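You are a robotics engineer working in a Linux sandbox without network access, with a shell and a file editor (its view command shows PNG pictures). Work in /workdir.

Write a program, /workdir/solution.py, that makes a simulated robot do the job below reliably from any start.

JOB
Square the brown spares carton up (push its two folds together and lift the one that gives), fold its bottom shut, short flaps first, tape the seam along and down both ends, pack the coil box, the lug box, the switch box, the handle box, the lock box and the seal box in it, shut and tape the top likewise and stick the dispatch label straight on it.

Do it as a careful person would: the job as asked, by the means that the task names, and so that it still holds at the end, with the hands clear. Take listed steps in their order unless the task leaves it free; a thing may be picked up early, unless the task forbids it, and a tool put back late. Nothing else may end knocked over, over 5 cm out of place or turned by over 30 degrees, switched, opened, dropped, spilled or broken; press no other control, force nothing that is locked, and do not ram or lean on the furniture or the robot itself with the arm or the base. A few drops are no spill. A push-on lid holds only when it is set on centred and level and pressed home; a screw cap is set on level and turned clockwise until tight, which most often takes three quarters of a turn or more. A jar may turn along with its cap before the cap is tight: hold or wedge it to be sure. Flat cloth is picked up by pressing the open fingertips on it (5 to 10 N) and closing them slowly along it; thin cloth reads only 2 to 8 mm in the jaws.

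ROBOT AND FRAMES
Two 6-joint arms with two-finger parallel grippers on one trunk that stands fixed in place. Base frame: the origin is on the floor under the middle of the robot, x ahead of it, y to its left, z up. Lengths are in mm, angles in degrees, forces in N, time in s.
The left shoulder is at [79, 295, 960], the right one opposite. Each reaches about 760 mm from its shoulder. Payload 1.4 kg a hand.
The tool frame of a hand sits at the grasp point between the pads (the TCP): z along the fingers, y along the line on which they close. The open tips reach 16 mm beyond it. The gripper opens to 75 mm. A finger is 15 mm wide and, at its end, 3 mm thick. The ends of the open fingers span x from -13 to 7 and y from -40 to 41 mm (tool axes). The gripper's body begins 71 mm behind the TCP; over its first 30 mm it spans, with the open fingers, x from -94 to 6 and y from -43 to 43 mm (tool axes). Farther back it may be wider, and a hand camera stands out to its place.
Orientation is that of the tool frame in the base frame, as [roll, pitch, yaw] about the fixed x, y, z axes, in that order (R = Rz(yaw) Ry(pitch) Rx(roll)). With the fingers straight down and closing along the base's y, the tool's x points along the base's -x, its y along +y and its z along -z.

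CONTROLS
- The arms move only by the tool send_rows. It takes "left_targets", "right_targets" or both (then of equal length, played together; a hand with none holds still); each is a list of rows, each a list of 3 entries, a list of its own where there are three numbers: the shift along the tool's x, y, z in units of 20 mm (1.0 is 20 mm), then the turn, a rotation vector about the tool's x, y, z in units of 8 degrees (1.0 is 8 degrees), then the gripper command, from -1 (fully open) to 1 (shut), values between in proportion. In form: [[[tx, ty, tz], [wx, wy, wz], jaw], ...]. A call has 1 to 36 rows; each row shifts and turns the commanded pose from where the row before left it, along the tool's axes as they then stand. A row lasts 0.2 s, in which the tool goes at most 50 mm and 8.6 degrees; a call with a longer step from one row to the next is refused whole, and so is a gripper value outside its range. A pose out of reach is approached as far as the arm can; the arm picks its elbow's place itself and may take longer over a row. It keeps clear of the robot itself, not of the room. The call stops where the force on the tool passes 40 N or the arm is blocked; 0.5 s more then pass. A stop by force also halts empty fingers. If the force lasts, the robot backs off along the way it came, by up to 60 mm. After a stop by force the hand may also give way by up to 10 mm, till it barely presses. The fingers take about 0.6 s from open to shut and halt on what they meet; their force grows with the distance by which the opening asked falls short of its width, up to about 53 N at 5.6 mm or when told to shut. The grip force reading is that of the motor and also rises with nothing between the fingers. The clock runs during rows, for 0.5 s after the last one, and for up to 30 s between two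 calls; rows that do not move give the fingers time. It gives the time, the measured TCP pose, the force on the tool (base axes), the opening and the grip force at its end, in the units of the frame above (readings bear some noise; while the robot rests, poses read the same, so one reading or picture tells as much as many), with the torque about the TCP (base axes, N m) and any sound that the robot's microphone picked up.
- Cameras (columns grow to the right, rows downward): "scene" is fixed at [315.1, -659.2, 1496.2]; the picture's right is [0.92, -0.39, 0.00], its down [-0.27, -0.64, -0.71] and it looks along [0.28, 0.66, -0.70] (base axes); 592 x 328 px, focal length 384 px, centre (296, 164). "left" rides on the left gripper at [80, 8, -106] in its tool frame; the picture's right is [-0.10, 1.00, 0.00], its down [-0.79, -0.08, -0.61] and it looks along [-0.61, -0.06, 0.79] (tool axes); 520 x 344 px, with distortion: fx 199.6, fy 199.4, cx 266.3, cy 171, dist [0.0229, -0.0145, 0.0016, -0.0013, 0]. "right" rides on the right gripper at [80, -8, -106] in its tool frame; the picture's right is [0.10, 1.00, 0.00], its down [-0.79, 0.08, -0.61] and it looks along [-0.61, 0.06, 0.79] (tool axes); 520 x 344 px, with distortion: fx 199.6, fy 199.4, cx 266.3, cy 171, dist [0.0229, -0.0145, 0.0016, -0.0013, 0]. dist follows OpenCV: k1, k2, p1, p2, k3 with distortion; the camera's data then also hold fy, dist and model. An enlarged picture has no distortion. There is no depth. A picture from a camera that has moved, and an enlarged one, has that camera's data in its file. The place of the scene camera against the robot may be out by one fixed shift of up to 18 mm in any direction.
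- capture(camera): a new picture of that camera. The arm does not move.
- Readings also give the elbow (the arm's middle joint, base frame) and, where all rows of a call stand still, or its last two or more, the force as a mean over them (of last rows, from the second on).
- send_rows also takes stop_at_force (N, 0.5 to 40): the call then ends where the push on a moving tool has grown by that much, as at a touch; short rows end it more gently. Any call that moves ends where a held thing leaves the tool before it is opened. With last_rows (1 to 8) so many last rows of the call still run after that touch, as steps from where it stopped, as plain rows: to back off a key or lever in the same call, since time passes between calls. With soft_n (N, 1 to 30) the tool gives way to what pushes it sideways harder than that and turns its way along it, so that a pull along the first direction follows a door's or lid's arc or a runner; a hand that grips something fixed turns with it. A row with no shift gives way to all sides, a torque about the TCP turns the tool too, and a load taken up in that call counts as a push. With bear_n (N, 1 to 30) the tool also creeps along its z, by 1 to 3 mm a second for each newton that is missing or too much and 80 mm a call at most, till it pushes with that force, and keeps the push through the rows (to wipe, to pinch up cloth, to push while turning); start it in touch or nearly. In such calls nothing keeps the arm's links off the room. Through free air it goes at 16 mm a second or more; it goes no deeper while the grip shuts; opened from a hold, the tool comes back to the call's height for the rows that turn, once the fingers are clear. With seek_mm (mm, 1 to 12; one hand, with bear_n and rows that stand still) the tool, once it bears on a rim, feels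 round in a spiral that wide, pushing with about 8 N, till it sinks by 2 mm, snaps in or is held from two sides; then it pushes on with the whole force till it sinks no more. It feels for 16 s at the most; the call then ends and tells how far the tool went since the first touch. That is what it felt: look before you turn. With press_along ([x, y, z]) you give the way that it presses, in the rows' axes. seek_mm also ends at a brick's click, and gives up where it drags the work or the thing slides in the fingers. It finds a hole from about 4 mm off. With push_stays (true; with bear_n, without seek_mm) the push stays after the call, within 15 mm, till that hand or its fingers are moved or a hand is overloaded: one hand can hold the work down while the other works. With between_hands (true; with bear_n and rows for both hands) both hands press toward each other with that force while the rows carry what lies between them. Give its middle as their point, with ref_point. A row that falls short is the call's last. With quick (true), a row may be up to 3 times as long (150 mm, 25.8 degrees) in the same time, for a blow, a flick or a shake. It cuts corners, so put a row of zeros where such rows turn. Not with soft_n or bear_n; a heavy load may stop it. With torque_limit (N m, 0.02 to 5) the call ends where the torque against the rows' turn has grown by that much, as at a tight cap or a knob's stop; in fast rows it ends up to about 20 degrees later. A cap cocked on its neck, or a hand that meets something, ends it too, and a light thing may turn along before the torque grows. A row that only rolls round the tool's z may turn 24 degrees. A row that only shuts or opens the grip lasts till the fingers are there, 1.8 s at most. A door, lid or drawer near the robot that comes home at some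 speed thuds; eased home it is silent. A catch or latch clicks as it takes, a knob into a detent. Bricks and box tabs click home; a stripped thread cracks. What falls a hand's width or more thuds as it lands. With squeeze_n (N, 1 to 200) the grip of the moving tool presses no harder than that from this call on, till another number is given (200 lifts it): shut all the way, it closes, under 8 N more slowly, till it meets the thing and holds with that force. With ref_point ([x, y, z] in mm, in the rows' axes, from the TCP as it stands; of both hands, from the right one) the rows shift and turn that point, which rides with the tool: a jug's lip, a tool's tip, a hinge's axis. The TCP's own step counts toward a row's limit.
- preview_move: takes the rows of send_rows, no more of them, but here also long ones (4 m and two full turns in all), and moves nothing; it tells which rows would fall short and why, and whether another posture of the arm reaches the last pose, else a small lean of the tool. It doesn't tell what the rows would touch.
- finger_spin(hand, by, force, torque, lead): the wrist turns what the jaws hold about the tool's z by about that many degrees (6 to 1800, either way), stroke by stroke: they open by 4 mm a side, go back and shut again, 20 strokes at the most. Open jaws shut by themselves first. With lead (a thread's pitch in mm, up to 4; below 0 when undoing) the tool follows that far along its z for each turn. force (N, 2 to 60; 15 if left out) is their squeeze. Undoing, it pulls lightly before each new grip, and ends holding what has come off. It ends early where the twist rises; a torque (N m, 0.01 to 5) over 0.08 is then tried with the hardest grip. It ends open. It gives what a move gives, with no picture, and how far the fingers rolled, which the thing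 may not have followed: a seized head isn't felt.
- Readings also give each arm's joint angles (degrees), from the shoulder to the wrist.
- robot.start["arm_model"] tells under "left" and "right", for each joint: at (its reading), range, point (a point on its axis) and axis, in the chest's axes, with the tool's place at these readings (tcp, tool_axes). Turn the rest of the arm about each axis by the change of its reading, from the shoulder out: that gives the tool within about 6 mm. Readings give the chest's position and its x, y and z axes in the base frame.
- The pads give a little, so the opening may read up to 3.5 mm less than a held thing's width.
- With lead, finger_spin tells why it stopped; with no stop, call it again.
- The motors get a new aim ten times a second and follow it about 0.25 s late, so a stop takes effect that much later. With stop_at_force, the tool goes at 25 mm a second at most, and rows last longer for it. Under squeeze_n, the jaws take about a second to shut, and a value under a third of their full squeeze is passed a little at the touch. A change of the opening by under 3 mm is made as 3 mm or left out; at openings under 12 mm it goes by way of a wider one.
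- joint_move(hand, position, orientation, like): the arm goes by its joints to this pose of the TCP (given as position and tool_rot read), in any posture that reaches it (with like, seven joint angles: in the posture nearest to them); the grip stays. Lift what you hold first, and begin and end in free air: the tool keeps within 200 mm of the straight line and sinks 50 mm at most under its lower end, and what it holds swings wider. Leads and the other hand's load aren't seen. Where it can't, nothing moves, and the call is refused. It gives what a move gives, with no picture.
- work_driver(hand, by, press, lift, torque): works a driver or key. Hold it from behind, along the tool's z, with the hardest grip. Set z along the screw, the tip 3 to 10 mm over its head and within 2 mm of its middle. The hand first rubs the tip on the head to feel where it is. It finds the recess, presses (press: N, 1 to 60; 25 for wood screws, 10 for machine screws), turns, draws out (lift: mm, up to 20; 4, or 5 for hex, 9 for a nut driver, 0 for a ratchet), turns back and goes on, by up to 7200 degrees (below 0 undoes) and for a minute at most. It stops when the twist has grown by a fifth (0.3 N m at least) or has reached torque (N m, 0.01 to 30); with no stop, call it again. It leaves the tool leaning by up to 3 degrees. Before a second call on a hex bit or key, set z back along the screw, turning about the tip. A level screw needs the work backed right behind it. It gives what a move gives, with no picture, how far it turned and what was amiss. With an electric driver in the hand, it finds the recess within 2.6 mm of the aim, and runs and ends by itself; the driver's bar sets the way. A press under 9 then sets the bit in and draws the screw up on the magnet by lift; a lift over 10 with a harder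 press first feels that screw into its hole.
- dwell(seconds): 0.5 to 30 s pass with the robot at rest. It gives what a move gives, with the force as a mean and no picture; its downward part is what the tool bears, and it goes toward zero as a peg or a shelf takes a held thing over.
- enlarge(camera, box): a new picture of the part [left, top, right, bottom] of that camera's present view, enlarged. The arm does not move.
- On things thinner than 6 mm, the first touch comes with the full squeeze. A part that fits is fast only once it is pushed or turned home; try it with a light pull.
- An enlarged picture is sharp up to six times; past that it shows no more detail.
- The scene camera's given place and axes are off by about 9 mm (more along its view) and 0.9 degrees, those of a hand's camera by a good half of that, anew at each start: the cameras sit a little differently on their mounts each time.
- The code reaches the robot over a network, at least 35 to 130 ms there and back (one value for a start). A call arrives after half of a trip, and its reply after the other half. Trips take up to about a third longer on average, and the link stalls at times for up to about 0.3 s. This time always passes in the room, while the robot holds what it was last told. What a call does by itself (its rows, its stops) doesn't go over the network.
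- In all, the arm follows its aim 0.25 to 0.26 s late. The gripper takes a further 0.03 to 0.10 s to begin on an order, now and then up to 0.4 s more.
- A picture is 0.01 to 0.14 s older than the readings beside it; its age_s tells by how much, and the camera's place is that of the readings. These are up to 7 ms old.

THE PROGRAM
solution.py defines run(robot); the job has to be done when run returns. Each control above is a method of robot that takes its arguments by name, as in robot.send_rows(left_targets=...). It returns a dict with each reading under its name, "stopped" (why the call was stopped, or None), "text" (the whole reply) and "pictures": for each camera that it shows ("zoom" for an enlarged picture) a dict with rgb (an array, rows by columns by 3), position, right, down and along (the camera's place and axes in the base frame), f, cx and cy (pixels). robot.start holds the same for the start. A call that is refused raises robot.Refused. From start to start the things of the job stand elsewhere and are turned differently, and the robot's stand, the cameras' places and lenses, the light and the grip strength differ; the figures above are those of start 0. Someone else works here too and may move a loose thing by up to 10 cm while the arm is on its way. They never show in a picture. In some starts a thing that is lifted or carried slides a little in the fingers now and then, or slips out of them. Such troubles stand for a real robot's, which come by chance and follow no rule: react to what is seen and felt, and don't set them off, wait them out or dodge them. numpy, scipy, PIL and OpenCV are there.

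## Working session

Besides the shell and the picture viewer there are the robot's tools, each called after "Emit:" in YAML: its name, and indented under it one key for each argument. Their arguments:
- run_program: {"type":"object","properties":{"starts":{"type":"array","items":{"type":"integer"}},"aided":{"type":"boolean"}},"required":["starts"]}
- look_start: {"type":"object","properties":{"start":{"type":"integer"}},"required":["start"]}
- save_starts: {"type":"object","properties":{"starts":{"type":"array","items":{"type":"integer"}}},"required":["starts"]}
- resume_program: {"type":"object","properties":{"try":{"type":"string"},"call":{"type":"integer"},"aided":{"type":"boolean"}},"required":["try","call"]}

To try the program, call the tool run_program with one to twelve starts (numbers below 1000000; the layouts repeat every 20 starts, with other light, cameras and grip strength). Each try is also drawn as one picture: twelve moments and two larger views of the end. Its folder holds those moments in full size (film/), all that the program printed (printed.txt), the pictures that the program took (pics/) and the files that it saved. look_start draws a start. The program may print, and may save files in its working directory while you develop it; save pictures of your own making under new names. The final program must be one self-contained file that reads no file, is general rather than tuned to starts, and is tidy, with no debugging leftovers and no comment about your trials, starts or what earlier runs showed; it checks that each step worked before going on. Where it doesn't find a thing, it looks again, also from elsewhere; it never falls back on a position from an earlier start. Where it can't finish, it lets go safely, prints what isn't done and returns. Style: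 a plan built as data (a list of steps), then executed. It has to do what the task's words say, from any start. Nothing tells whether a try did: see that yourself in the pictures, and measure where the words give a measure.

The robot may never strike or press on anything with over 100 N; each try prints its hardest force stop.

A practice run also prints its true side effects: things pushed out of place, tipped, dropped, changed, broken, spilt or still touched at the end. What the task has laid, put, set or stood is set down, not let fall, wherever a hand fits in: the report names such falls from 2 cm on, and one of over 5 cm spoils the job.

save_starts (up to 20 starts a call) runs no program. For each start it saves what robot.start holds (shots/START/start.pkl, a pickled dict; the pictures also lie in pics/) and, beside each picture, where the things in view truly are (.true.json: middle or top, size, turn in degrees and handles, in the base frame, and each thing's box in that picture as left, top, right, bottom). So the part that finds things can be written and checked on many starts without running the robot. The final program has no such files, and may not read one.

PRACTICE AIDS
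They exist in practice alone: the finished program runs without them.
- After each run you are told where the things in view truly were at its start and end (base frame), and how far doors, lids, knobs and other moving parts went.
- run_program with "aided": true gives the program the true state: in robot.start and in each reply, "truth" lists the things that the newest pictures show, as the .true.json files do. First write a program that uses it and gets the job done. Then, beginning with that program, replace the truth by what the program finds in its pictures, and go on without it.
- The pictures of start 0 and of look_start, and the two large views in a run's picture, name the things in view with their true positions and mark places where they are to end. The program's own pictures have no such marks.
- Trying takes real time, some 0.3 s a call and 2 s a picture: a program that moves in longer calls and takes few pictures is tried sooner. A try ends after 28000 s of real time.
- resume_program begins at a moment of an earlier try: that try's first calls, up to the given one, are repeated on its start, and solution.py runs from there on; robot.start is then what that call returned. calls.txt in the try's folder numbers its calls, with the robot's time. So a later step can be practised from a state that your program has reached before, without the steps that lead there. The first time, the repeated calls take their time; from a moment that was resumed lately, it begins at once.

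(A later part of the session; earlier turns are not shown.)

```bash
cd /workdir/dev; ls; wc -l src/*.py; ls /workdir/runs | tail -30
```

```text
L.py
b.py
ba0.py
ba1.py
body.py
cache
dry.py
dry2.py
e1.py
e10.py
e11.py
e12.py
e13.py
e14.py
e15.py
e16.py
e2.py
e3.py
e4.py
e5.py
e6.py
e7.py
e8.py
e9.py
ed.py
f1.py
feas.py
fmap.py
g1.py
g2.py
g3.py
gdry.py
go.py
gset.py
gx.py
kin.py
lay.py
lg
lib0.py
lint.py
mk.sh
mont.py
mv.py
o1
o2
ortho0.py
p1.py
p2.py
s1.py
sm
src
t1.py
t2.py
t3.py
t4.py
t_.py
tail.py
why.py
x_.py
y_.py
z_.py
   147 src/10_geometry.py
   350 src/20_arm.py
   211 src/25_things.py
   145 src/30_camera.py
   189 src/35_finding.py
   144 src/37_calibration.py
   245 src/40_job.py
   234 src/50_boxes.py
   353 src/60_carton.py
   327 src/70_taping.py
    81 src/75_packing.py
   144 src/80_label.py
   123 src/90_plan.py
  2693 total
086_start56
087_start56
088_start63
088_start64
088_start65
088_start66
088_start67
088_start68
088_start69
088_start70
088_start71
088_start72
089_start66
090_start66
091_start113
091_start114
091_start115
091_start116
091_start117
091_start118
091_start119
091_start120
091_start121
091_start122
092_start116
092_start117
092_start118
092_start120
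092_start122
093_start66
```

```bash
cd /workdir/dev; cat src/70_taping.py
```

```text
# ------------------------------------------------------------------------------------------------- the tape gun

GUN_WEIGHT, GUN_CENTRE, HANDLE = 4.0, vec(-18, -15, 0), vec(-85, -27, -3)
GUN_BALLS = ([(x, -27, 0, 17) for x in (-180, -150, -120)] + [(30 * cos(a), 30 * sin(a), 0, 33) for a in range(0, 360, 60)]
             + [(x, y, z, r) for x, y, r in ((72, -45, 22), (104, -60, 14)) for z in (-15, 15)])
TAPING_GRIP = Pose(HANDLE, fingers(0, 15, 180))


@dataclass(frozen=True)
class HeldGun:
    """The gun in a tool, by how far it has shifted and turned in the jaws."""
    tool: Pose
    x: float = 0.0
    z: float = 0.0
    roll: float = 0.0
    pitch: float = 0.0

    @property
    def in_tool(self):
        slip = Pose(HANDLE + (self.x, 0, self.z), spin(Y, self.pitch) @ spin(X, self.roll)) @ Pose(-HANDLE)
        return TAPING_GRIP.inverse() @ slip

    def solids(self):
        return Gun.outline(self.tool @ self.in_tool)


def gun_load(in_tool):
    return Load(tuple(placed(in_tool, GUN_BALLS)), GUN_WEIGHT, in_tool(GUN_CENTRE))


def locate_gun(job):
    """Look for the gun, from more and other places if it is not known to lie on its side."""
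    tidy = 'gun' in job.things and not (job.attempt or job.things['gun'].roll)
    views, job.right.gap = [], 0
    for q in lookouts(job)[:2 if tidy else 4][::1 if tidy else -1]:
        job.swing(job.right, q)
        views.append(job.cameras.take(job.right))
    job.things['gun'] = find_gun(views + [job.cameras.take()], job.carton)
    return job.things['gun']


def gun_way(job, grip, place, goal=None, cost=0.0):
    """The way down to the gun, down to a goal for it, and off it there."""
    goal = goal or place
    first, last, out = Aim(place.middle @ grip), Aim(goal.middle @ grip), goal.middle.R @ place.middle.R[2]
    aims = [first.shifted(70 * Z), first, last.shifted(70 * Z), last, last.shifted(70 * out)]
    return Way(job.right, aims, OPEN if place.on_edge else 62, cost, (grip, goal))


def pick_gun(job, way):
    """Take the gun up after a last look at it."""
    planned, (grip, _) = job.things['gun'], way.note
    job.begin(way)
    evidence = gun_evidence([job.cameras.take(job.right)], job.carton)
    gun = evidence.fit([planned], x=4, y=4, yaw=2)
    if evidence.support(gun) < 0.75 - 0.1 * job.attempt or not gun.is_near(planned, *vec(15, 8) * (1 + job.attempt / 2)):
        raise Trouble('the tape gun has been moved')
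    grasp = Aim(gun.middle @ grip)
    job.rig.move({job.right: [grasp.shifted(35 * Z), grasp]}, 15)
    job.rig.settle(job.right)
    if job.right.pose.p[2] > grasp.pose.p[2] + 9:
        job.rig.move({job.right: [way.aims[0]]}, 12)
        raise Trouble('a finger has come down on the tape gun')
    if job.rig.grip(job.right, 0) < 18:
        raise Trouble('the jaws missed the tape gun')
    del job.things['gun']
    job.right.load = gun_load(grip.inverse())
    job.rig.move({job.right: [way.aims[0]]}, 12)


def put_gun(job, way):
    """Set the gun down at the goal of a way, let the table take its weight, and let go."""
    arm, (over, down, away), (_, goal) = job.right, way.aims[2:], way.note
    job.swing(arm, over.pose)
    job.rig.move({arm: [down.shifted(12 * Z)]}, 12)
    job.rig.settle(arm)
    job.rig.move({arm: [down]}, 6)
    arm.aim, arm.load = Aim.at(down.pose(arm.load.centre), down.pose.R, GUN_WEIGHT * Z, arm.load.centre), Load()
    job.things['gun'] = goal
    job.rig.move({arm: [down]}, 6)
    job.rig.grip(arm, way.gap)
    job.rig.move({arm: [away]}, 20)


def gun_grips(gun):
    """Grips on the lying gun, with their costs: on its handle, and on the roll if that stands on edge."""
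    middle, R = gun.middle, gun.foot.R @ spin(spin(Y, gun.rise) @ X, wrap(gun.roll, 90))
    plate = 28 * (cos(gun.roll) < -0.7)    # upside down, the side plate covers so much more of the handle
    spots = [(middle(HANDLE + along * X), heading, 0.5 * gun.on_edge - along / 100)
             for along, heading in ((-plate, 0), (-45, 180), (-85, 180))]
    spots += [(middle.p + height * R[:, 2], heading, height / 40 - 0.9) for height in (36, 44) for heading in (0, 180)] * gun.on_edge
    for (point, heading, cost), lean, tilt in itertools.product(spots, range(0, 49, 8), range(-24, 25, 8)):
        allowance = tilt / 3 * R[:, 1] if gun.on_edge else abs(tilt) / 5 * Z    # for the lower one of the fingertips
        tool = Pose(point + allowance, R @ spin(X, -tilt) @ fingers(heading, lean))
        yield middle.inverse() @ tool, cost + abs(tilt) / 25 + lean / 200


def shifting_ways(job, goal):
    """Ways to take the gun to a goal or part of the way; a gun that has rolled over is tipped towards its side."""
    gun = job.things['gun']
    grips = [(grip, cost) for grip, cost in gun_grips(gun) if job.rate(gun_way(job, grip, gun), ['gun']) > 0]
    unpropped = replace(gun, roll=90 * round(gun.roll / 90), rise=0)
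    stops = [(unpropped.towards(goal, share), 9 - 4 * share) for share in (1, 0.6, 0.3)]
    if gun.roll:
        rolls = [0.45 * unpropped.roll] if gun.on_edge else [-105, 105]
        stops += [(replace(goal, yaw=goal.yaw + turn, roll=roll), abs(turn) / 100) for turn in range(-120, 31, 30) for roll in rolls]
    for stop, detour in stops:
        if stop.is_near(goal, 1, 1) or stop.room(job.obstacles('gun')) > 15:
            yield from (gun_way(job, grip, gun, stop, cost + detour) for grip, cost in grips)


def dragging_holds(job):
    """Approaches to a hold that will do to drag the gun: around its roller, or with a finger under the roll's rim."""
    gun = job.things['gun']
    roller = gun.middle(ROLLER) + 10 * Z
    for lean in (0, 20, 40):
        hold = Aim(Pose(roller, fingers(bearing(job.right, roller), lean)))
        yield Way(job.right, [hold.shifted(70 * Z), hold], 50, 1 + lean / 150)
    for angle, roll in itertools.product(() if gun.on_edge else range(50, 131, 20), (-90, 90)):
        inward = unit(gun.middle.R @ vec(-cos(angle), -sin(angle), 0) * (1, 1, 0))
        R = fingers(atan(inward[1], inward[0]), 76, roll)
        lower_tip = TIP - np.sign(R[2, 1]) * (OPEN / 2 + 3) * Y
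        course = ((90, 60, 0), (90, 0, 0), (80, 0, 3), (36, 0, 3))    # from the roll's axis, over the table, force
        yield Way(job.right, [Aim.at(gun.foot.p - out * inward + up * Z, R, -force * Z, lower_tip)
                              for out, up, force in course], OPEN, abs(angle - 100) / 100)


def dragging_ways(job):
    """Ways to draw the gun into the open."""
    gun, holds = job.things['gun'], list(dragging_holds(job))
    for x, y in itertools.product(range(-10, -191, -60), range(-120, 121, 60)):
        goal = gun.moved_to(gun.x + x, gun.y + y, gun.yaw)
        if min(goal.x, goal.middle(ROLLER)[0] + 40) > job.edge + 70 and goal.room(job.obstacles('gun')) > 15:
            detour = norm((goal.foot.p - gun_rest(job).p)[:2]) / 100
            for hold in holds:
                leaving = [aim.relaxed().shifted(vec(x, y, 0)) for aim in hold.aims[::-1]]
                yield hold._replace(aims=hold.aims + leaving, cost=hold.cost + detour, note=goal)


def drag_gun(job):
    way = needed(job.choose(dragging_ways(job), ['gun'], []), 'move the tape gun')
    held = len(way.aims) // 2
    job.begin(way)
    job.follow([way], 1, held, 8)
    job.rig.grip(way.arm, 0, 25)
    job.follow([way], held, held + 1)
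    job.things['gun'] = way.note
    job.rig.grip(way.arm, way.gap)
    job.follow([way], held + 1)


def shift_gun(job, goal):
    """Bring the gun to a goal, or at least nearer to it or to where it can be gripped."""
    way = job.choose(shifting_ways(job, goal), ['gun'], [])
    if way:
        pick_gun(job, way)
        put_gun(job, way)
    else:
        drag_gun(job)


def handy_place(job):
    """A place near its own where the gun can be taken and left with the grip for taping."""
    home = job.gun_place
    places = [(home.moved_to(home.x + x, home.y + y, home.yaw + turn), norm(vec(x, y)) / 200 + turn / 150)
              for x, y, turn in itertools.product(range(0, -200, -25), range(0, 200, 25), range(0, 71, 10))]
    ways = [gun_way(job, TAPING_GRIP, place, cost=cost) for place, cost in places if place.x > job.edge + 80]
    return needed(job.choose(ways, ['gun'], []), 'take the tape gun').note[1]


def fetch_gun(job):
    for _ in range(5):
        gun = locate_gun(job)
        way = gun_way(job, TAPING_GRIP, gun)
        if not gun.roll and job.rate(way, ['gun']) > 0.2:
            pick_gun(job, way)
            job.held_gun = HeldGun(job.right.pose)
            return job.rest(job.right)
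        shift_gun(job, handy_place(job))


def see_held_gun(job):
    """See how the gun sits in the jaws."""
    if not has_gun(job):
        raise Trouble('the tape gun has slipped out of the jaws')
    guess = replace(job.held_gun, tool=job.right.pose)
    evidence = Evidence(job.look_at_load(job.right, guess), 'tape blue', 'table carton pale dark')
    job.held_gun = evidence.fit([guess], x=3, z=3, roll=2, pitch=2)
    job.right.load = gun_load(job.held_gun.in_tool)


def has_gun(job):
    return job.right.load.weight > 0 and job.rig.opening(job.right) > 15


def lay_gun_down(job):
    if has_gun(job):
        see_held_gun(job)
        put_gun(job, gun_way(job, job.held_gun.in_tool.inverse(), handy_place(job)))
    elif not gun_down(job):
        shift_gun(job, handy_place(job))


def gun_down(job):
    return not job.right.load.weight and locate_gun(job).is_near(handy_place(job), 40, 20)


def return_gun(job):
    if not job.things['gun'].is_near(job.gun_place, 15, 8):
        shift_gun(job, job.gun_place)


def gun_returned(job):
    return locate_gun(job).is_near(job.gun_place, 20, 12)


# ------------------------------------------------------------------------------------------------------ taping

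ROLLING_FORCE = 7
ROLLING = LONG_HINGE + BOARD / 2 + ROLLER_RADIUS    # the height of the roller's axis on the seam
BESIDE = LENGTH / 2 + BOARD + ROLLER_RADIUS         # and how far out it is on an end wall


class Stretch(NamedTuple):
    """A part of the tape's course: where the roller's axis goes in the carton's frame and how the gun may stand there.

    At the left end the gun's blade faces the wall, and only a strong lean keeps it from cutting the tape short.
    """
    start: np.ndarray
    end: np.ndarray
    normal: np.ndarray
    leans: tuple
    skews: tuple = (0,)


STRETCHES = {'right half': Stretch(vec(102, 0, ROLLING), vec(-5, 0, ROLLING), Z, (-10, -18, -25, 5)),
             'left half': Stretch(vec(10, 0, ROLLING), vec(-103, 0, ROLLING), Z, (10, 0, 20)),
             'right end': Stretch(vec(BESIDE, 0, 2), vec(BESIDE, 0, 40), X, (-22, -15, -32, -8)),
             'left end': Stretch(vec(-BESIDE, 0, 42), vec(-BESIDE, 0, 3), -X, (56, 50), (0, 3, 6))}


def rolling_way(job, stretch, lean, skew):
    middle, gun = job.carton.middle, job.held_gun.in_tool
    normal = middle.R @ stretch.normal
    R = spin(normal, skew) @ middle.R @ spin(Y, -lean) @ np.column_stack([-Z, X, -Y]) @ gun.R.T
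    first, last = (Aim.at(middle(point), R, -ROLLING_FORCE * normal, gun(ROLLER)) for point in stretch[:2])
    touch = first.towards(last, 0.06).relaxed()    # well off the edge, over which the roller would run away
    aims = [touch.shifted(25 * normal), touch, first, last, last.relaxed(), last.relaxed().shifted(22 * normal + 6 * Z)]
    return Way(job.right, aims, cost=stretch.leans.index(lean) / 20 + skew ** 2 / 45, note=(lean, skew))


def rolling_ways(job, stretch):
    return [rolling_way(job, stretch, lean, skew) for lean in stretch.leans for skew in stretch.skews]


def shutting_ways(job):
    """Ways to press both long flaps down with the open left hand."""
    for lean in (38, 46, 54):
        R = fingers(job.carton.yaw, lean)
        aims = [Aim.against(job.carton.lid((-64, 0, height)), R, -Z, force)
                for height, force in ((75, 0), (40, 0), (20, 10), (0, 20), (0, 24), (0, 18))]
        if job.carton.front == 90:
            aims[2:5] = aims[5].relaxed(), aims[5], aims[5]
        yield Way(job.left, aims, OPEN, lean / 100)


def steadying_ways(job):
    """Ways to hold the carton down by its back flap."""
    for along, toe, lean in itertools.product((0, 30, 60), (0, 25, 50, 75), (35, 50, 62)):
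        press = Aim.against(job.carton.lid((along, 52, 0)), fingers(job.carton.yaw - toe, lean), -Z, 18)
        yield Way(job.left, [press.relaxed().shifted(40 * Z), press.relaxed()] + [press] * 4, cost=lean / 200 + along / 300)


def tape(job, name):
    """Roll a stretch of tape on while the left hand holds the carton down."""
    if not has_gun(job):
        fetch_gun(job)
        see_carton(job)
    stretch, rig = STRETCHES[name], job.rig
    holds = steadying_ways(job) if name.startswith('left') else shutting_ways(job)
    hold, way = needed(job.choose_pair([*holds, *rolling_ways(job, stretch)], ['carton']), f'tape the {name}')
    job.begin(*((hold,) if job.carton.front < 90 else (way, hold)))
    job.follow([hold], 1, speed=10)
    job.update_carton(front=90, back=90, left=90, right=90)
    job.begin(way)
    see_held_gun(job)
    _, touch, first, last, *leaving = rolling_way(job, stretch, *way.note).aims
    pressed = hold.aims[-1]
    braced = Aim.at(pressed.pose(TIP), pressed.pose.R, pressed.force - 0.6 * first.force * (1, 1, 0))
    rig.move({job.left: [pressed, braced], job.right: [touch, first]}, 8)
    normal, count = unit(first.force), int(norm(stretch.end - stretch.start) / 18) + 2
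    stroke = [first.towards(last, share) for share in (*np.linspace(0, 1, count), 1)]
    rig.track({job.right: stroke}, 8, job.held_gun.in_tool(ROLLER), normal)
    rig.move({job.left: [pressed], job.right: leaving}, 10)
    rig.move({job.left: [pressed.relaxed(), hold.aims[0]]}, 12)


def tape_shows(job, stretch):
    """Whether a stretch has a stronger colour than the card beside it, seen from rest or else from closer by."""
    middle = job.carton.middle
    along = np.linspace(stretch.start, stretch.end, 9)[:, None] - ROLLER_RADIUS * stretch.normal
    points, normal = middle(along + vec(-11, 11, -42, 42)[:, None] * Y), middle.R @ stretch.normal
    seen = np.zeros(len(points), bool)
    for look in range(3):
        peering = look and job.peer_at(points.mean(axis=(0, 1)), normal, 3 * job.attempt + look)
        for view in [job.cameras.take(peering)] if peering else job.look(job.carton, 0):
            red, green, blue = np.moveaxis(view.sample(cv2.blur(view.rgb, (3, 3)), points) + 1, -1, 0)
            tint = np.log(red ** 2 / green / blue)
            clear = view.sample(view.free, points).min(axis=1) * (unit(view.pose.p - points[0, 0]) @ normal > 0.08)
            seen |= (tint[:, :2].min(axis=1) - tint[:, 2:].mean(axis=1)) * clear > 0.12
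            log('   tint',look,I(100*(tint[:, :2].min(axis=1) - tint[:, 2:].mean(axis=1)) * clear))
        if seen.all():
            break
    job.rest()
    return (~seen).sum() <= job.attempt    # what has been rolled twice may stay hidden in places


def taped(job, name):
    if name == 'right half':
        carton = see_carton(job, [replace(job.carton, front=55, back=55)], corner=2)
        if carton.front < 90:
            return False
    else:
        see_carton(job)
    return tape_shows(job, STRETCHES[name])
```

```bash
cd /workdir/dev; cat src/40_job.py src/90_plan.py
```

```text
# --------------------------------------------------------------------------------------------------- workplace

# Joint angles of the right arm; the left one mirrors them.
SURVEY = np.array([(-25, 10, 90, 80, 0, 0), (-35, 42, 55, 78, 10, 70), (-15, 22, 95, 45, 45, 95),
                   (0, -15, 125, 20, 15, 40), (10, 45, 45, 82, -5, 5), (25, 40, 60, 65, -35, -80),
                   (15, 10, 120, 0, -35, -100), (20, -20, 100, 70, 0, 0)])
ASIDE = vec(-25, -25, 100, 70, 0, 0)
BODY = [Block.between((-300, -420, 0), (170, 420, 890)), Block.between((-300, -70, 0), (15, 70, 2000))]    # trunk and mast
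REST = {'left': vec(-20, -20, 100, 70, 0, 0), 'right': vec(6, -35, 102, 84, 0, -22)}


def rests(arm):
    return arm.is_at(Aim(arm.tool(REST[arm.name])))


def gun_rest(job):
    """Where the right hand waits with the tape gun, which hangs well over the table there."""
    point = vec(max(382, job.edge + 115), -525, 1033)
    return Pose(point, spin(Z, bearing(job.right, point)) @ spin(Y, 105))


def mirrored(arm, q):
    return q * vec(-arm.side, 1, 1, 1, -arm.side, -arm.side)


class Way(NamedTuple):
    """One of the ways in which an arm could go through a manoeuvre."""
    arm: Arm
    aims: list
    gap: float = 0.0
    cost: float = 0.0
    note: object = None

    def joints(self):
        return self.arm.solve(Pose(*map(np.array, zip(*(aim.pose for aim in self.aims)))))

    def is_allowed(self):
        """Whether the poses to be commanded, which lie beyond the aims that push, also keep off the robot's body."""
        commands = (self.arm.command_for(aim) for aim in self.aims if aim.force.any())
        return all(clearance(self.arm.balls(self.arm.solve(pose), self.gap, Load()), BODY) > -5 for pose in commands)


class Job:
    """The robot and all that it knows about its workplace."""

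    def __init__(self, robot):
        self.rig = Rig(robot)
        self.left, self.right = self.arms = self.rig.arms
        self.cameras = Cameras(self.rig)
        self.edge, self.left_end, self.right_end = 200.0, 2000.0, -2000.0
        self.things = {}     # what stands on the table, by name
        self.packed = {}     # the boxes in the carton, by their places in its frame
        self.stations = {}   # where the carton is worked on
        self.gun_place = self.held_gun = self.held_label = None
        self.rubbed = False
        self.wall_bend = 140 # how far the walls are bent in order to come back square
        self.attempt = 0     # how often the present step has failed

    @property
    def carton(self):
        return self.things['carton']

    @property
    def carton_weight(self):
        return 1 + 1.1 * len(self.packed)

    def update_carton(self, **changes):
        self.things['carton'] = replace(self.carton, **changes)

    @property
    def table(self):
        return Block.between((self.edge - 10, -2000, 0), (2000, 2000, TABLE if self.things else TABLE + 90))

    def obstacles(self, *but):
        wall = Block.between((0, self.right_end - 200, 0), (2000, self.right_end, 2000))
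        return [wall, *BODY] + [block for name, thing in self.things.items() if name not in but for block in thing.blocks()]

    def swing(self, arm, goal):
        """Go through free air to a pose or to joint angles; a resting arm makes way."""
        goal, other = arm.solve(goal) if isinstance(goal, Pose) else goal, self.rig.other(arm)
        blocks = self.obstacles() + [self.table]
        if rests(other) and separation(arm.balls(goal), other.balls(other.q)) < 90:
            self.rig.swing(other, mirrored(other, ASIDE), blocks)
        self.rig.swing(arm, goal, blocks)

    def rest(self, *arms):
        """Take the arms out of the way, to where their cameras overlook the table."""
        for arm in arms or self.arms:
            self.swing(arm, gun_rest(self) if arm.load.weight else REST[arm.name])

    def look(self, thing, margin=60, cameras=None):
        """Close-ups of a thing and its surroundings from the scene's camera (None) and the hands'."""
        points, margin = np.concatenate(thing.solids()), vec(margin, margin, 0)
        around = Block.between(points.min(axis=0) - margin, points.max(axis=0) + margin)
        views = [self.cameras.close_up(camera, around) for camera in cameras or (None, *self.arms)]
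        if not any(views):
            raise Trouble('no camera faces the work')
        return [view for view in views if view]

    def look_at_load(self, arm, thing):
        """Close-ups of what a hand carries, which is otherwise masked along with the arm."""
        load, arm.load = arm.load, arm.load._replace(balls=())
        try:
            return self.look(thing, 25, (None, self.right))
        finally:
            arm.load = load

    def peer_at(self, point, normal, seed):
        """Take a hand's camera, by a short way, to where it has a clear view of a spot on a surface."""
        choices, chance = [], np.random.default_rng(seed)
        for arm, other in [*itertools.permutations(self.arms)] * 30:
            q = chance.uniform(JOINT_LOW + 10, JOINT_HIGH - 10, (10000, 6))
            camera = arm.tool(q) @ arm.mount
            sight = point - camera.p
            local = (sight[:, None] @ camera.R)[:, 0]
            facing = (abs(local[:, :2]) + 65 < local[:, 2:] * (1.25, 0.85)).all(axis=1) & (unit(sight) @ normal < -0.5)
            facing &= abs(norm(sight) - 290) < 130
            balls, others = arm.balls(q[facing]), other.balls(other.q)
            line = np.linspace(camera.p[facing] + 45 * unit(sight[facing]), point, 20, axis=1)
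            beam = np.insert(line, 3, np.linspace(8, 45, 20), axis=-1)
            room = np.min([separation(beam, balls), separation(beam, others), separation(balls, others) - 90,
                           arm.elbow_room(balls) - 30, clearance(balls, self.obstacles() + [self.table]) - 30], axis=0)
            choices += [(norm(each - arm.q), arm, each) for each in q[facing][room > 0]]
        _, arm, q = needed(min(choices, key=lambda choice: choice[0], default=None), 'get a clear view')
        self.swing(arm, q)
        return arm

    def rate(self, way, touching=(), scenes=None):
        """How easy a way is, or each of an array of ways, from 0 (at a joint's limit or grazing something) to 1.

        The fingers may touch the table and the things named in `touching`, but the rest of the arm may not.
        Where these things move, `scenes` gives their blocks for each aim.
        """
        q = way.joints()
        ease = np.minimum((way.arm.margin(q).min(axis=0) - 3) / 10, 1)
        if np.all(ease < 0):
            return ease
        balls = way.arm.balls(q, way.gap)
        body = way.arm.balls(q, way.gap, Load())[..., FINGER_ENDS:, :]
        room = [*clearance(balls, self.obstacles(*touching)) - 3, *clearance(body, [self.table])]
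        if scenes is not None:
            room += [clearance(part, blocks) for part, blocks in zip(body, scenes)]
        else:
            room += [clearance(body, self.things[name].blocks()).min(axis=0) for name in touching]
        return np.minimum(ease, np.min(room, axis=0) / 15)

    def merit(self, ways, touching=()):
        """The ease less the cost of the best of some ways."""
        rated = ((self.rate(way, touching), way.cost) for way in ways)
        return max((ease - cost for ease, cost in rated if ease > 0), default=-99)

    def choose(self, ways, touching=(), scenes=None):
        """The best of some ways, while the other arm stays where it is."""
        best, best_score = None, -np.inf
        for way in sorted(ways, key=lambda way: way.cost):
            if 1 - way.cost <= best_score:
                break
            ease, other = self.rate(way, touching, scenes), self.rig.other(way.arm)
            if ease > 0 and not rests(other):
                ease = min(ease, apart(way.arm.balls(way.joints(), way.gap), other.balls(other.q)))
            if ease > 0 and ease - way.cost > best_score and way.is_allowed():
                best, best_score = way, ease - way.cost
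        return best

    def choose_pair(self, ways, touching=(), scenes=None):
        """The best ways for the left and the right arm to go through together."""
        rated = sorted(((self.rate(way, touching, scenes), way) for way in ways), key=lambda pair: pair[1].cost - pair[0])
        sides = [list(itertools.islice(((ease, way, arm.balls(way.joints(), way.gap)) for ease, way in rated
                                        if way.arm is arm and ease > 0 and way.is_allowed()), 30)) for arm in self.arms]
        best, best_score = None, -np.inf
        for (ease_a, a, balls_a), (ease_b, b, balls_b) in itertools.product(*sides):
            eases = ease_a, ease_b, apart(balls_a, balls_b)
            score = min(eases) + sum(eases) / 3 - a.cost - b.cost
            if min(eases) > 0 and score > best_score:
                best, best_score = (a, b), score
        return best

    def begin(self, *ways):
        """Go through free air to the ways' first aims."""
        for way in ways:
            if not way.arm.load.balls:
                way.arm.gap = way.gap
            self.swing(way.arm, way.aims[0].pose)
        self.rig.settle(*(way.arm for way in ways))

    def follow(self, ways, first, last=None, speed=12):
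        """Go through a part of the ways' aims, given as for a slice."""
        self.rig.move({way.arm: way.aims[first:last] for way in ways}, speed)


def apart(balls, others):
    """How well two arms keep out of each other's way, up to 1."""
    return min((separation(balls, others).min() - 15) / 30, 1)


def needed(found, what):
    if found is None:
        raise Trouble(f'there is no way to {what}')
    return found


def bearing(arm, point):
    """The heading from an arm's base to a point."""
    return atan(point[1] - arm.base[1], point[0] - arm.base[0])


def lookouts(job):
    """The postures of the survey, varied a little after a failure."""
    scatter = np.random.default_rng(job.attempt).normal(0, min(2 * job.attempt, 5), SURVEY.shape)
    return np.clip(SURVEY + scatter, JOINT_LOW + 5, JOINT_HIGH - 5)


def survey(job):
    """Look around, calibrate arms and cameras, and find everything."""
    views, job.things = [], {}
    for arm in job.arms:
        arm.gap = 0
        for q in lookouts(job):
            job.swing(arm, mirrored(arm, q))
            views.append(job.cameras.take(arm))
    views.append(job.cameras.take())
    size = np.tile(views[-1].shape[::-1], 2)
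    views += [job.cameras.take(box=vec(x, y, x + 0.45, y + 0.45) * size) for x in (0.15, 0.5) for y in (0.1, 0.5)]
    calibration = Calibration(job.cameras, views)
    calibration.refine((0.12, 0.08, 0.05, 0.03, 0.02, 0.012, 0.008, 0.006, 0.005, 0.005))
    job.cameras.find_casts(views)
    if calibration.refine((0.02, 0.012, 0.008, 0.005, 0.005, 0.005), find_flat_carton(views)) > 0.002:
        raise Trouble('the pictures do not agree with each other')
    job.edge, job.left_end, job.right_end = find_table(views)
    feeder, label = find_feeder(views, job.edge)
    job.things = {'carton': find_flat_carton(views), 'card': find_card(views, job.edge), 'gun': find_gun(views),
                  'feeder': feeder, 'label': label}
    job.gun_place = job.things['gun']
    note_boxes(job, views)
    lay_out(job)


def lay_out(job):
    job.stations = {station: choose_station(job, station) for station in STATIONS}


def all_found(job):
    return all(name in job.things for name in BOXES)


# ---------------------------------------------------------------------------------------------------- the plan

class Step(NamedTuple):
    name: str
    act: Callable
    done: Callable    # looks or feels whether the step has worked
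    args: tuple = ()
    at: str = None    # the station where the carton has to be
    tries: int = 4


PLAN = [
    Step('find everything', survey, all_found),
    Step('make room', make_room, room_made),
    Step('slide the flat carton into reach', slide_flat, flat_in_place, tries=6),
    Step('make room there', make_room, room_made),
    Step('push the folds together', open_up, opened),
    Step('square the carton up', overbend, square),
    Step('turn its bottom up', tip_over, bottom_up, at='turning'),
    Step('fold the short bottom flaps', fold_short, short_folded, at='turning'),
    Step('turn the carton for taping its bottom', lift_over, arrived, ('taping',)),
    Step('fold the long bottom flaps', fold_long, long_folded, at='taping'),
    Step('fetch the tape gun', fetch_gun, has_gun),
    *(Step(f'tape the {name} of the bottom', tape, taped, (name,), 'taping') for name in STRETCHES),
    Step('lay the tape gun down', lay_gun_down, gun_down, tries=7),
    Step('turn the carton back', lift_over, arrived, ('turning',)),
    Step('lay it down', tip_over, top_in_front, at='turning'),
    Step('stand it on its bottom', tip_over, top_up, at='turning', tries=7),
    *(Step(f'pack the {name} box', pack, packed, (name,), 'turning', 6) for name in ('coil', 'lug', 'switch', 'handle')),
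    Step('bring the carton between the hands', lift_over, arrived, ('packing',)),
    *(Step(f'pack the {name} box', pack, packed, (name,), 'packing', 6) for name in ('lock', 'seal')),
    Step('fold the short top flaps', fold_short, short_folded, at='packing'),
    Step('turn the carton for taping its top', lift_over, arrived, ('taping',)),
    Step('fold the long top flaps', fold_long, long_folded, at='taping'),
    Step('fetch the tape gun again', fetch_gun, has_gun),
    *(Step(f'tape the {name} of the top', tape, taped, (name,), 'taping') for name in STRETCHES),
    Step('lay the tape gun down again', lay_gun_down, gun_down, tries=7),
    Step('put it back in its place', return_gun, gun_returned, tries=7),
    Step('take the label', take_label, has_label, at='taping'),
    Step('lay it on the carton', lay_label, labelled),
    Step('rub it down', rub_label, rubbed),
]


def back_off(job):
    """After a fault, let go of what is not being carried and draw the hands back."""
    for arm in job.arms:
        opening = job.rig.opening(arm)
        if opening < 12 and not job.held_label:
            arm.load = Load()
        if not arm.load.balls and opening > arm.gap + 2:
            job.rig.grip(arm, min(opening + 20, OPEN))
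    if has_gun(job):
        job.rest(job.right)
    paths = {}
    for arm in job.arms:
        here = Aim(arm.tool(np.clip(arm.q, JOINT_LOW, JOINT_HIGH)))
        away = here.shifted(35 * Z - 35 * here.pose.R[:, 2])
        if here.pose.p[2] < TABLE + 280 and job.rate(Way(arm, [away], arm.gap), job.things, []) > 0:
            paths[arm] = [here, away]
    if paths:
        job.rig.move(paths, 10)


def empty_hands(job):
    """Set down whatever the hands still carry."""
    if has_gun(job):
        lay_gun_down(job)
    job.rest()
    if job.held_label:
        job.held_label, job.left.load = None, Load()
        job.rig.grip(job.left, OPEN)


def recover(job):
    back_off(job)
    for arm in job.arms:
        if arm.load.box:
            set_box_down(job, arm)


def guarded(job, action, *args):
    """Gives what an action gives; where it fails, tells why and gets the hands clear."""
    for call in [lambda: action(job, *args)] + [lambda: recover(job)] * 3:
        try:
            return call()
        except Exception as trouble:
            print(f'Trouble: {trouble}')
    return None


def carry_out(job, step):
    """Act, after bringing the carton back if it has strayed from the step's station."""
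    if step.at and not is_at_station(job, step.at, *((38, 14) if job.attempt < 2 else (12, 4))):
        empty_hands(job)
        lift_over(job, step.at)
        see_carton(job)
    step.act(job, *step.args)


def perform(job, step):
    """Repeat a step until its check passes or its tries are used up; a few more are granted where things slip."""
    job.attempt, spare = 0, 6
    while job.attempt < step.tries:
        losses = job.rig.losses
        guarded(job, carry_out, step)
        if guarded(job, step.done, *step.args):
            return True
        if job.rig.losses > losses and spare:
            spare -= 1
        else:
            job.attempt += 1
    return False


def run(robot):
    job = Job(robot)
    for number, step in enumerate(PLAN):
        if not perform(job, step):
            guarded(job, empty_hands)
            print('Not done: ' + '; '.join(left.name for left in PLAN[number:]))
            return
    print('Done: the carton is packed, taped and labelled.')
```

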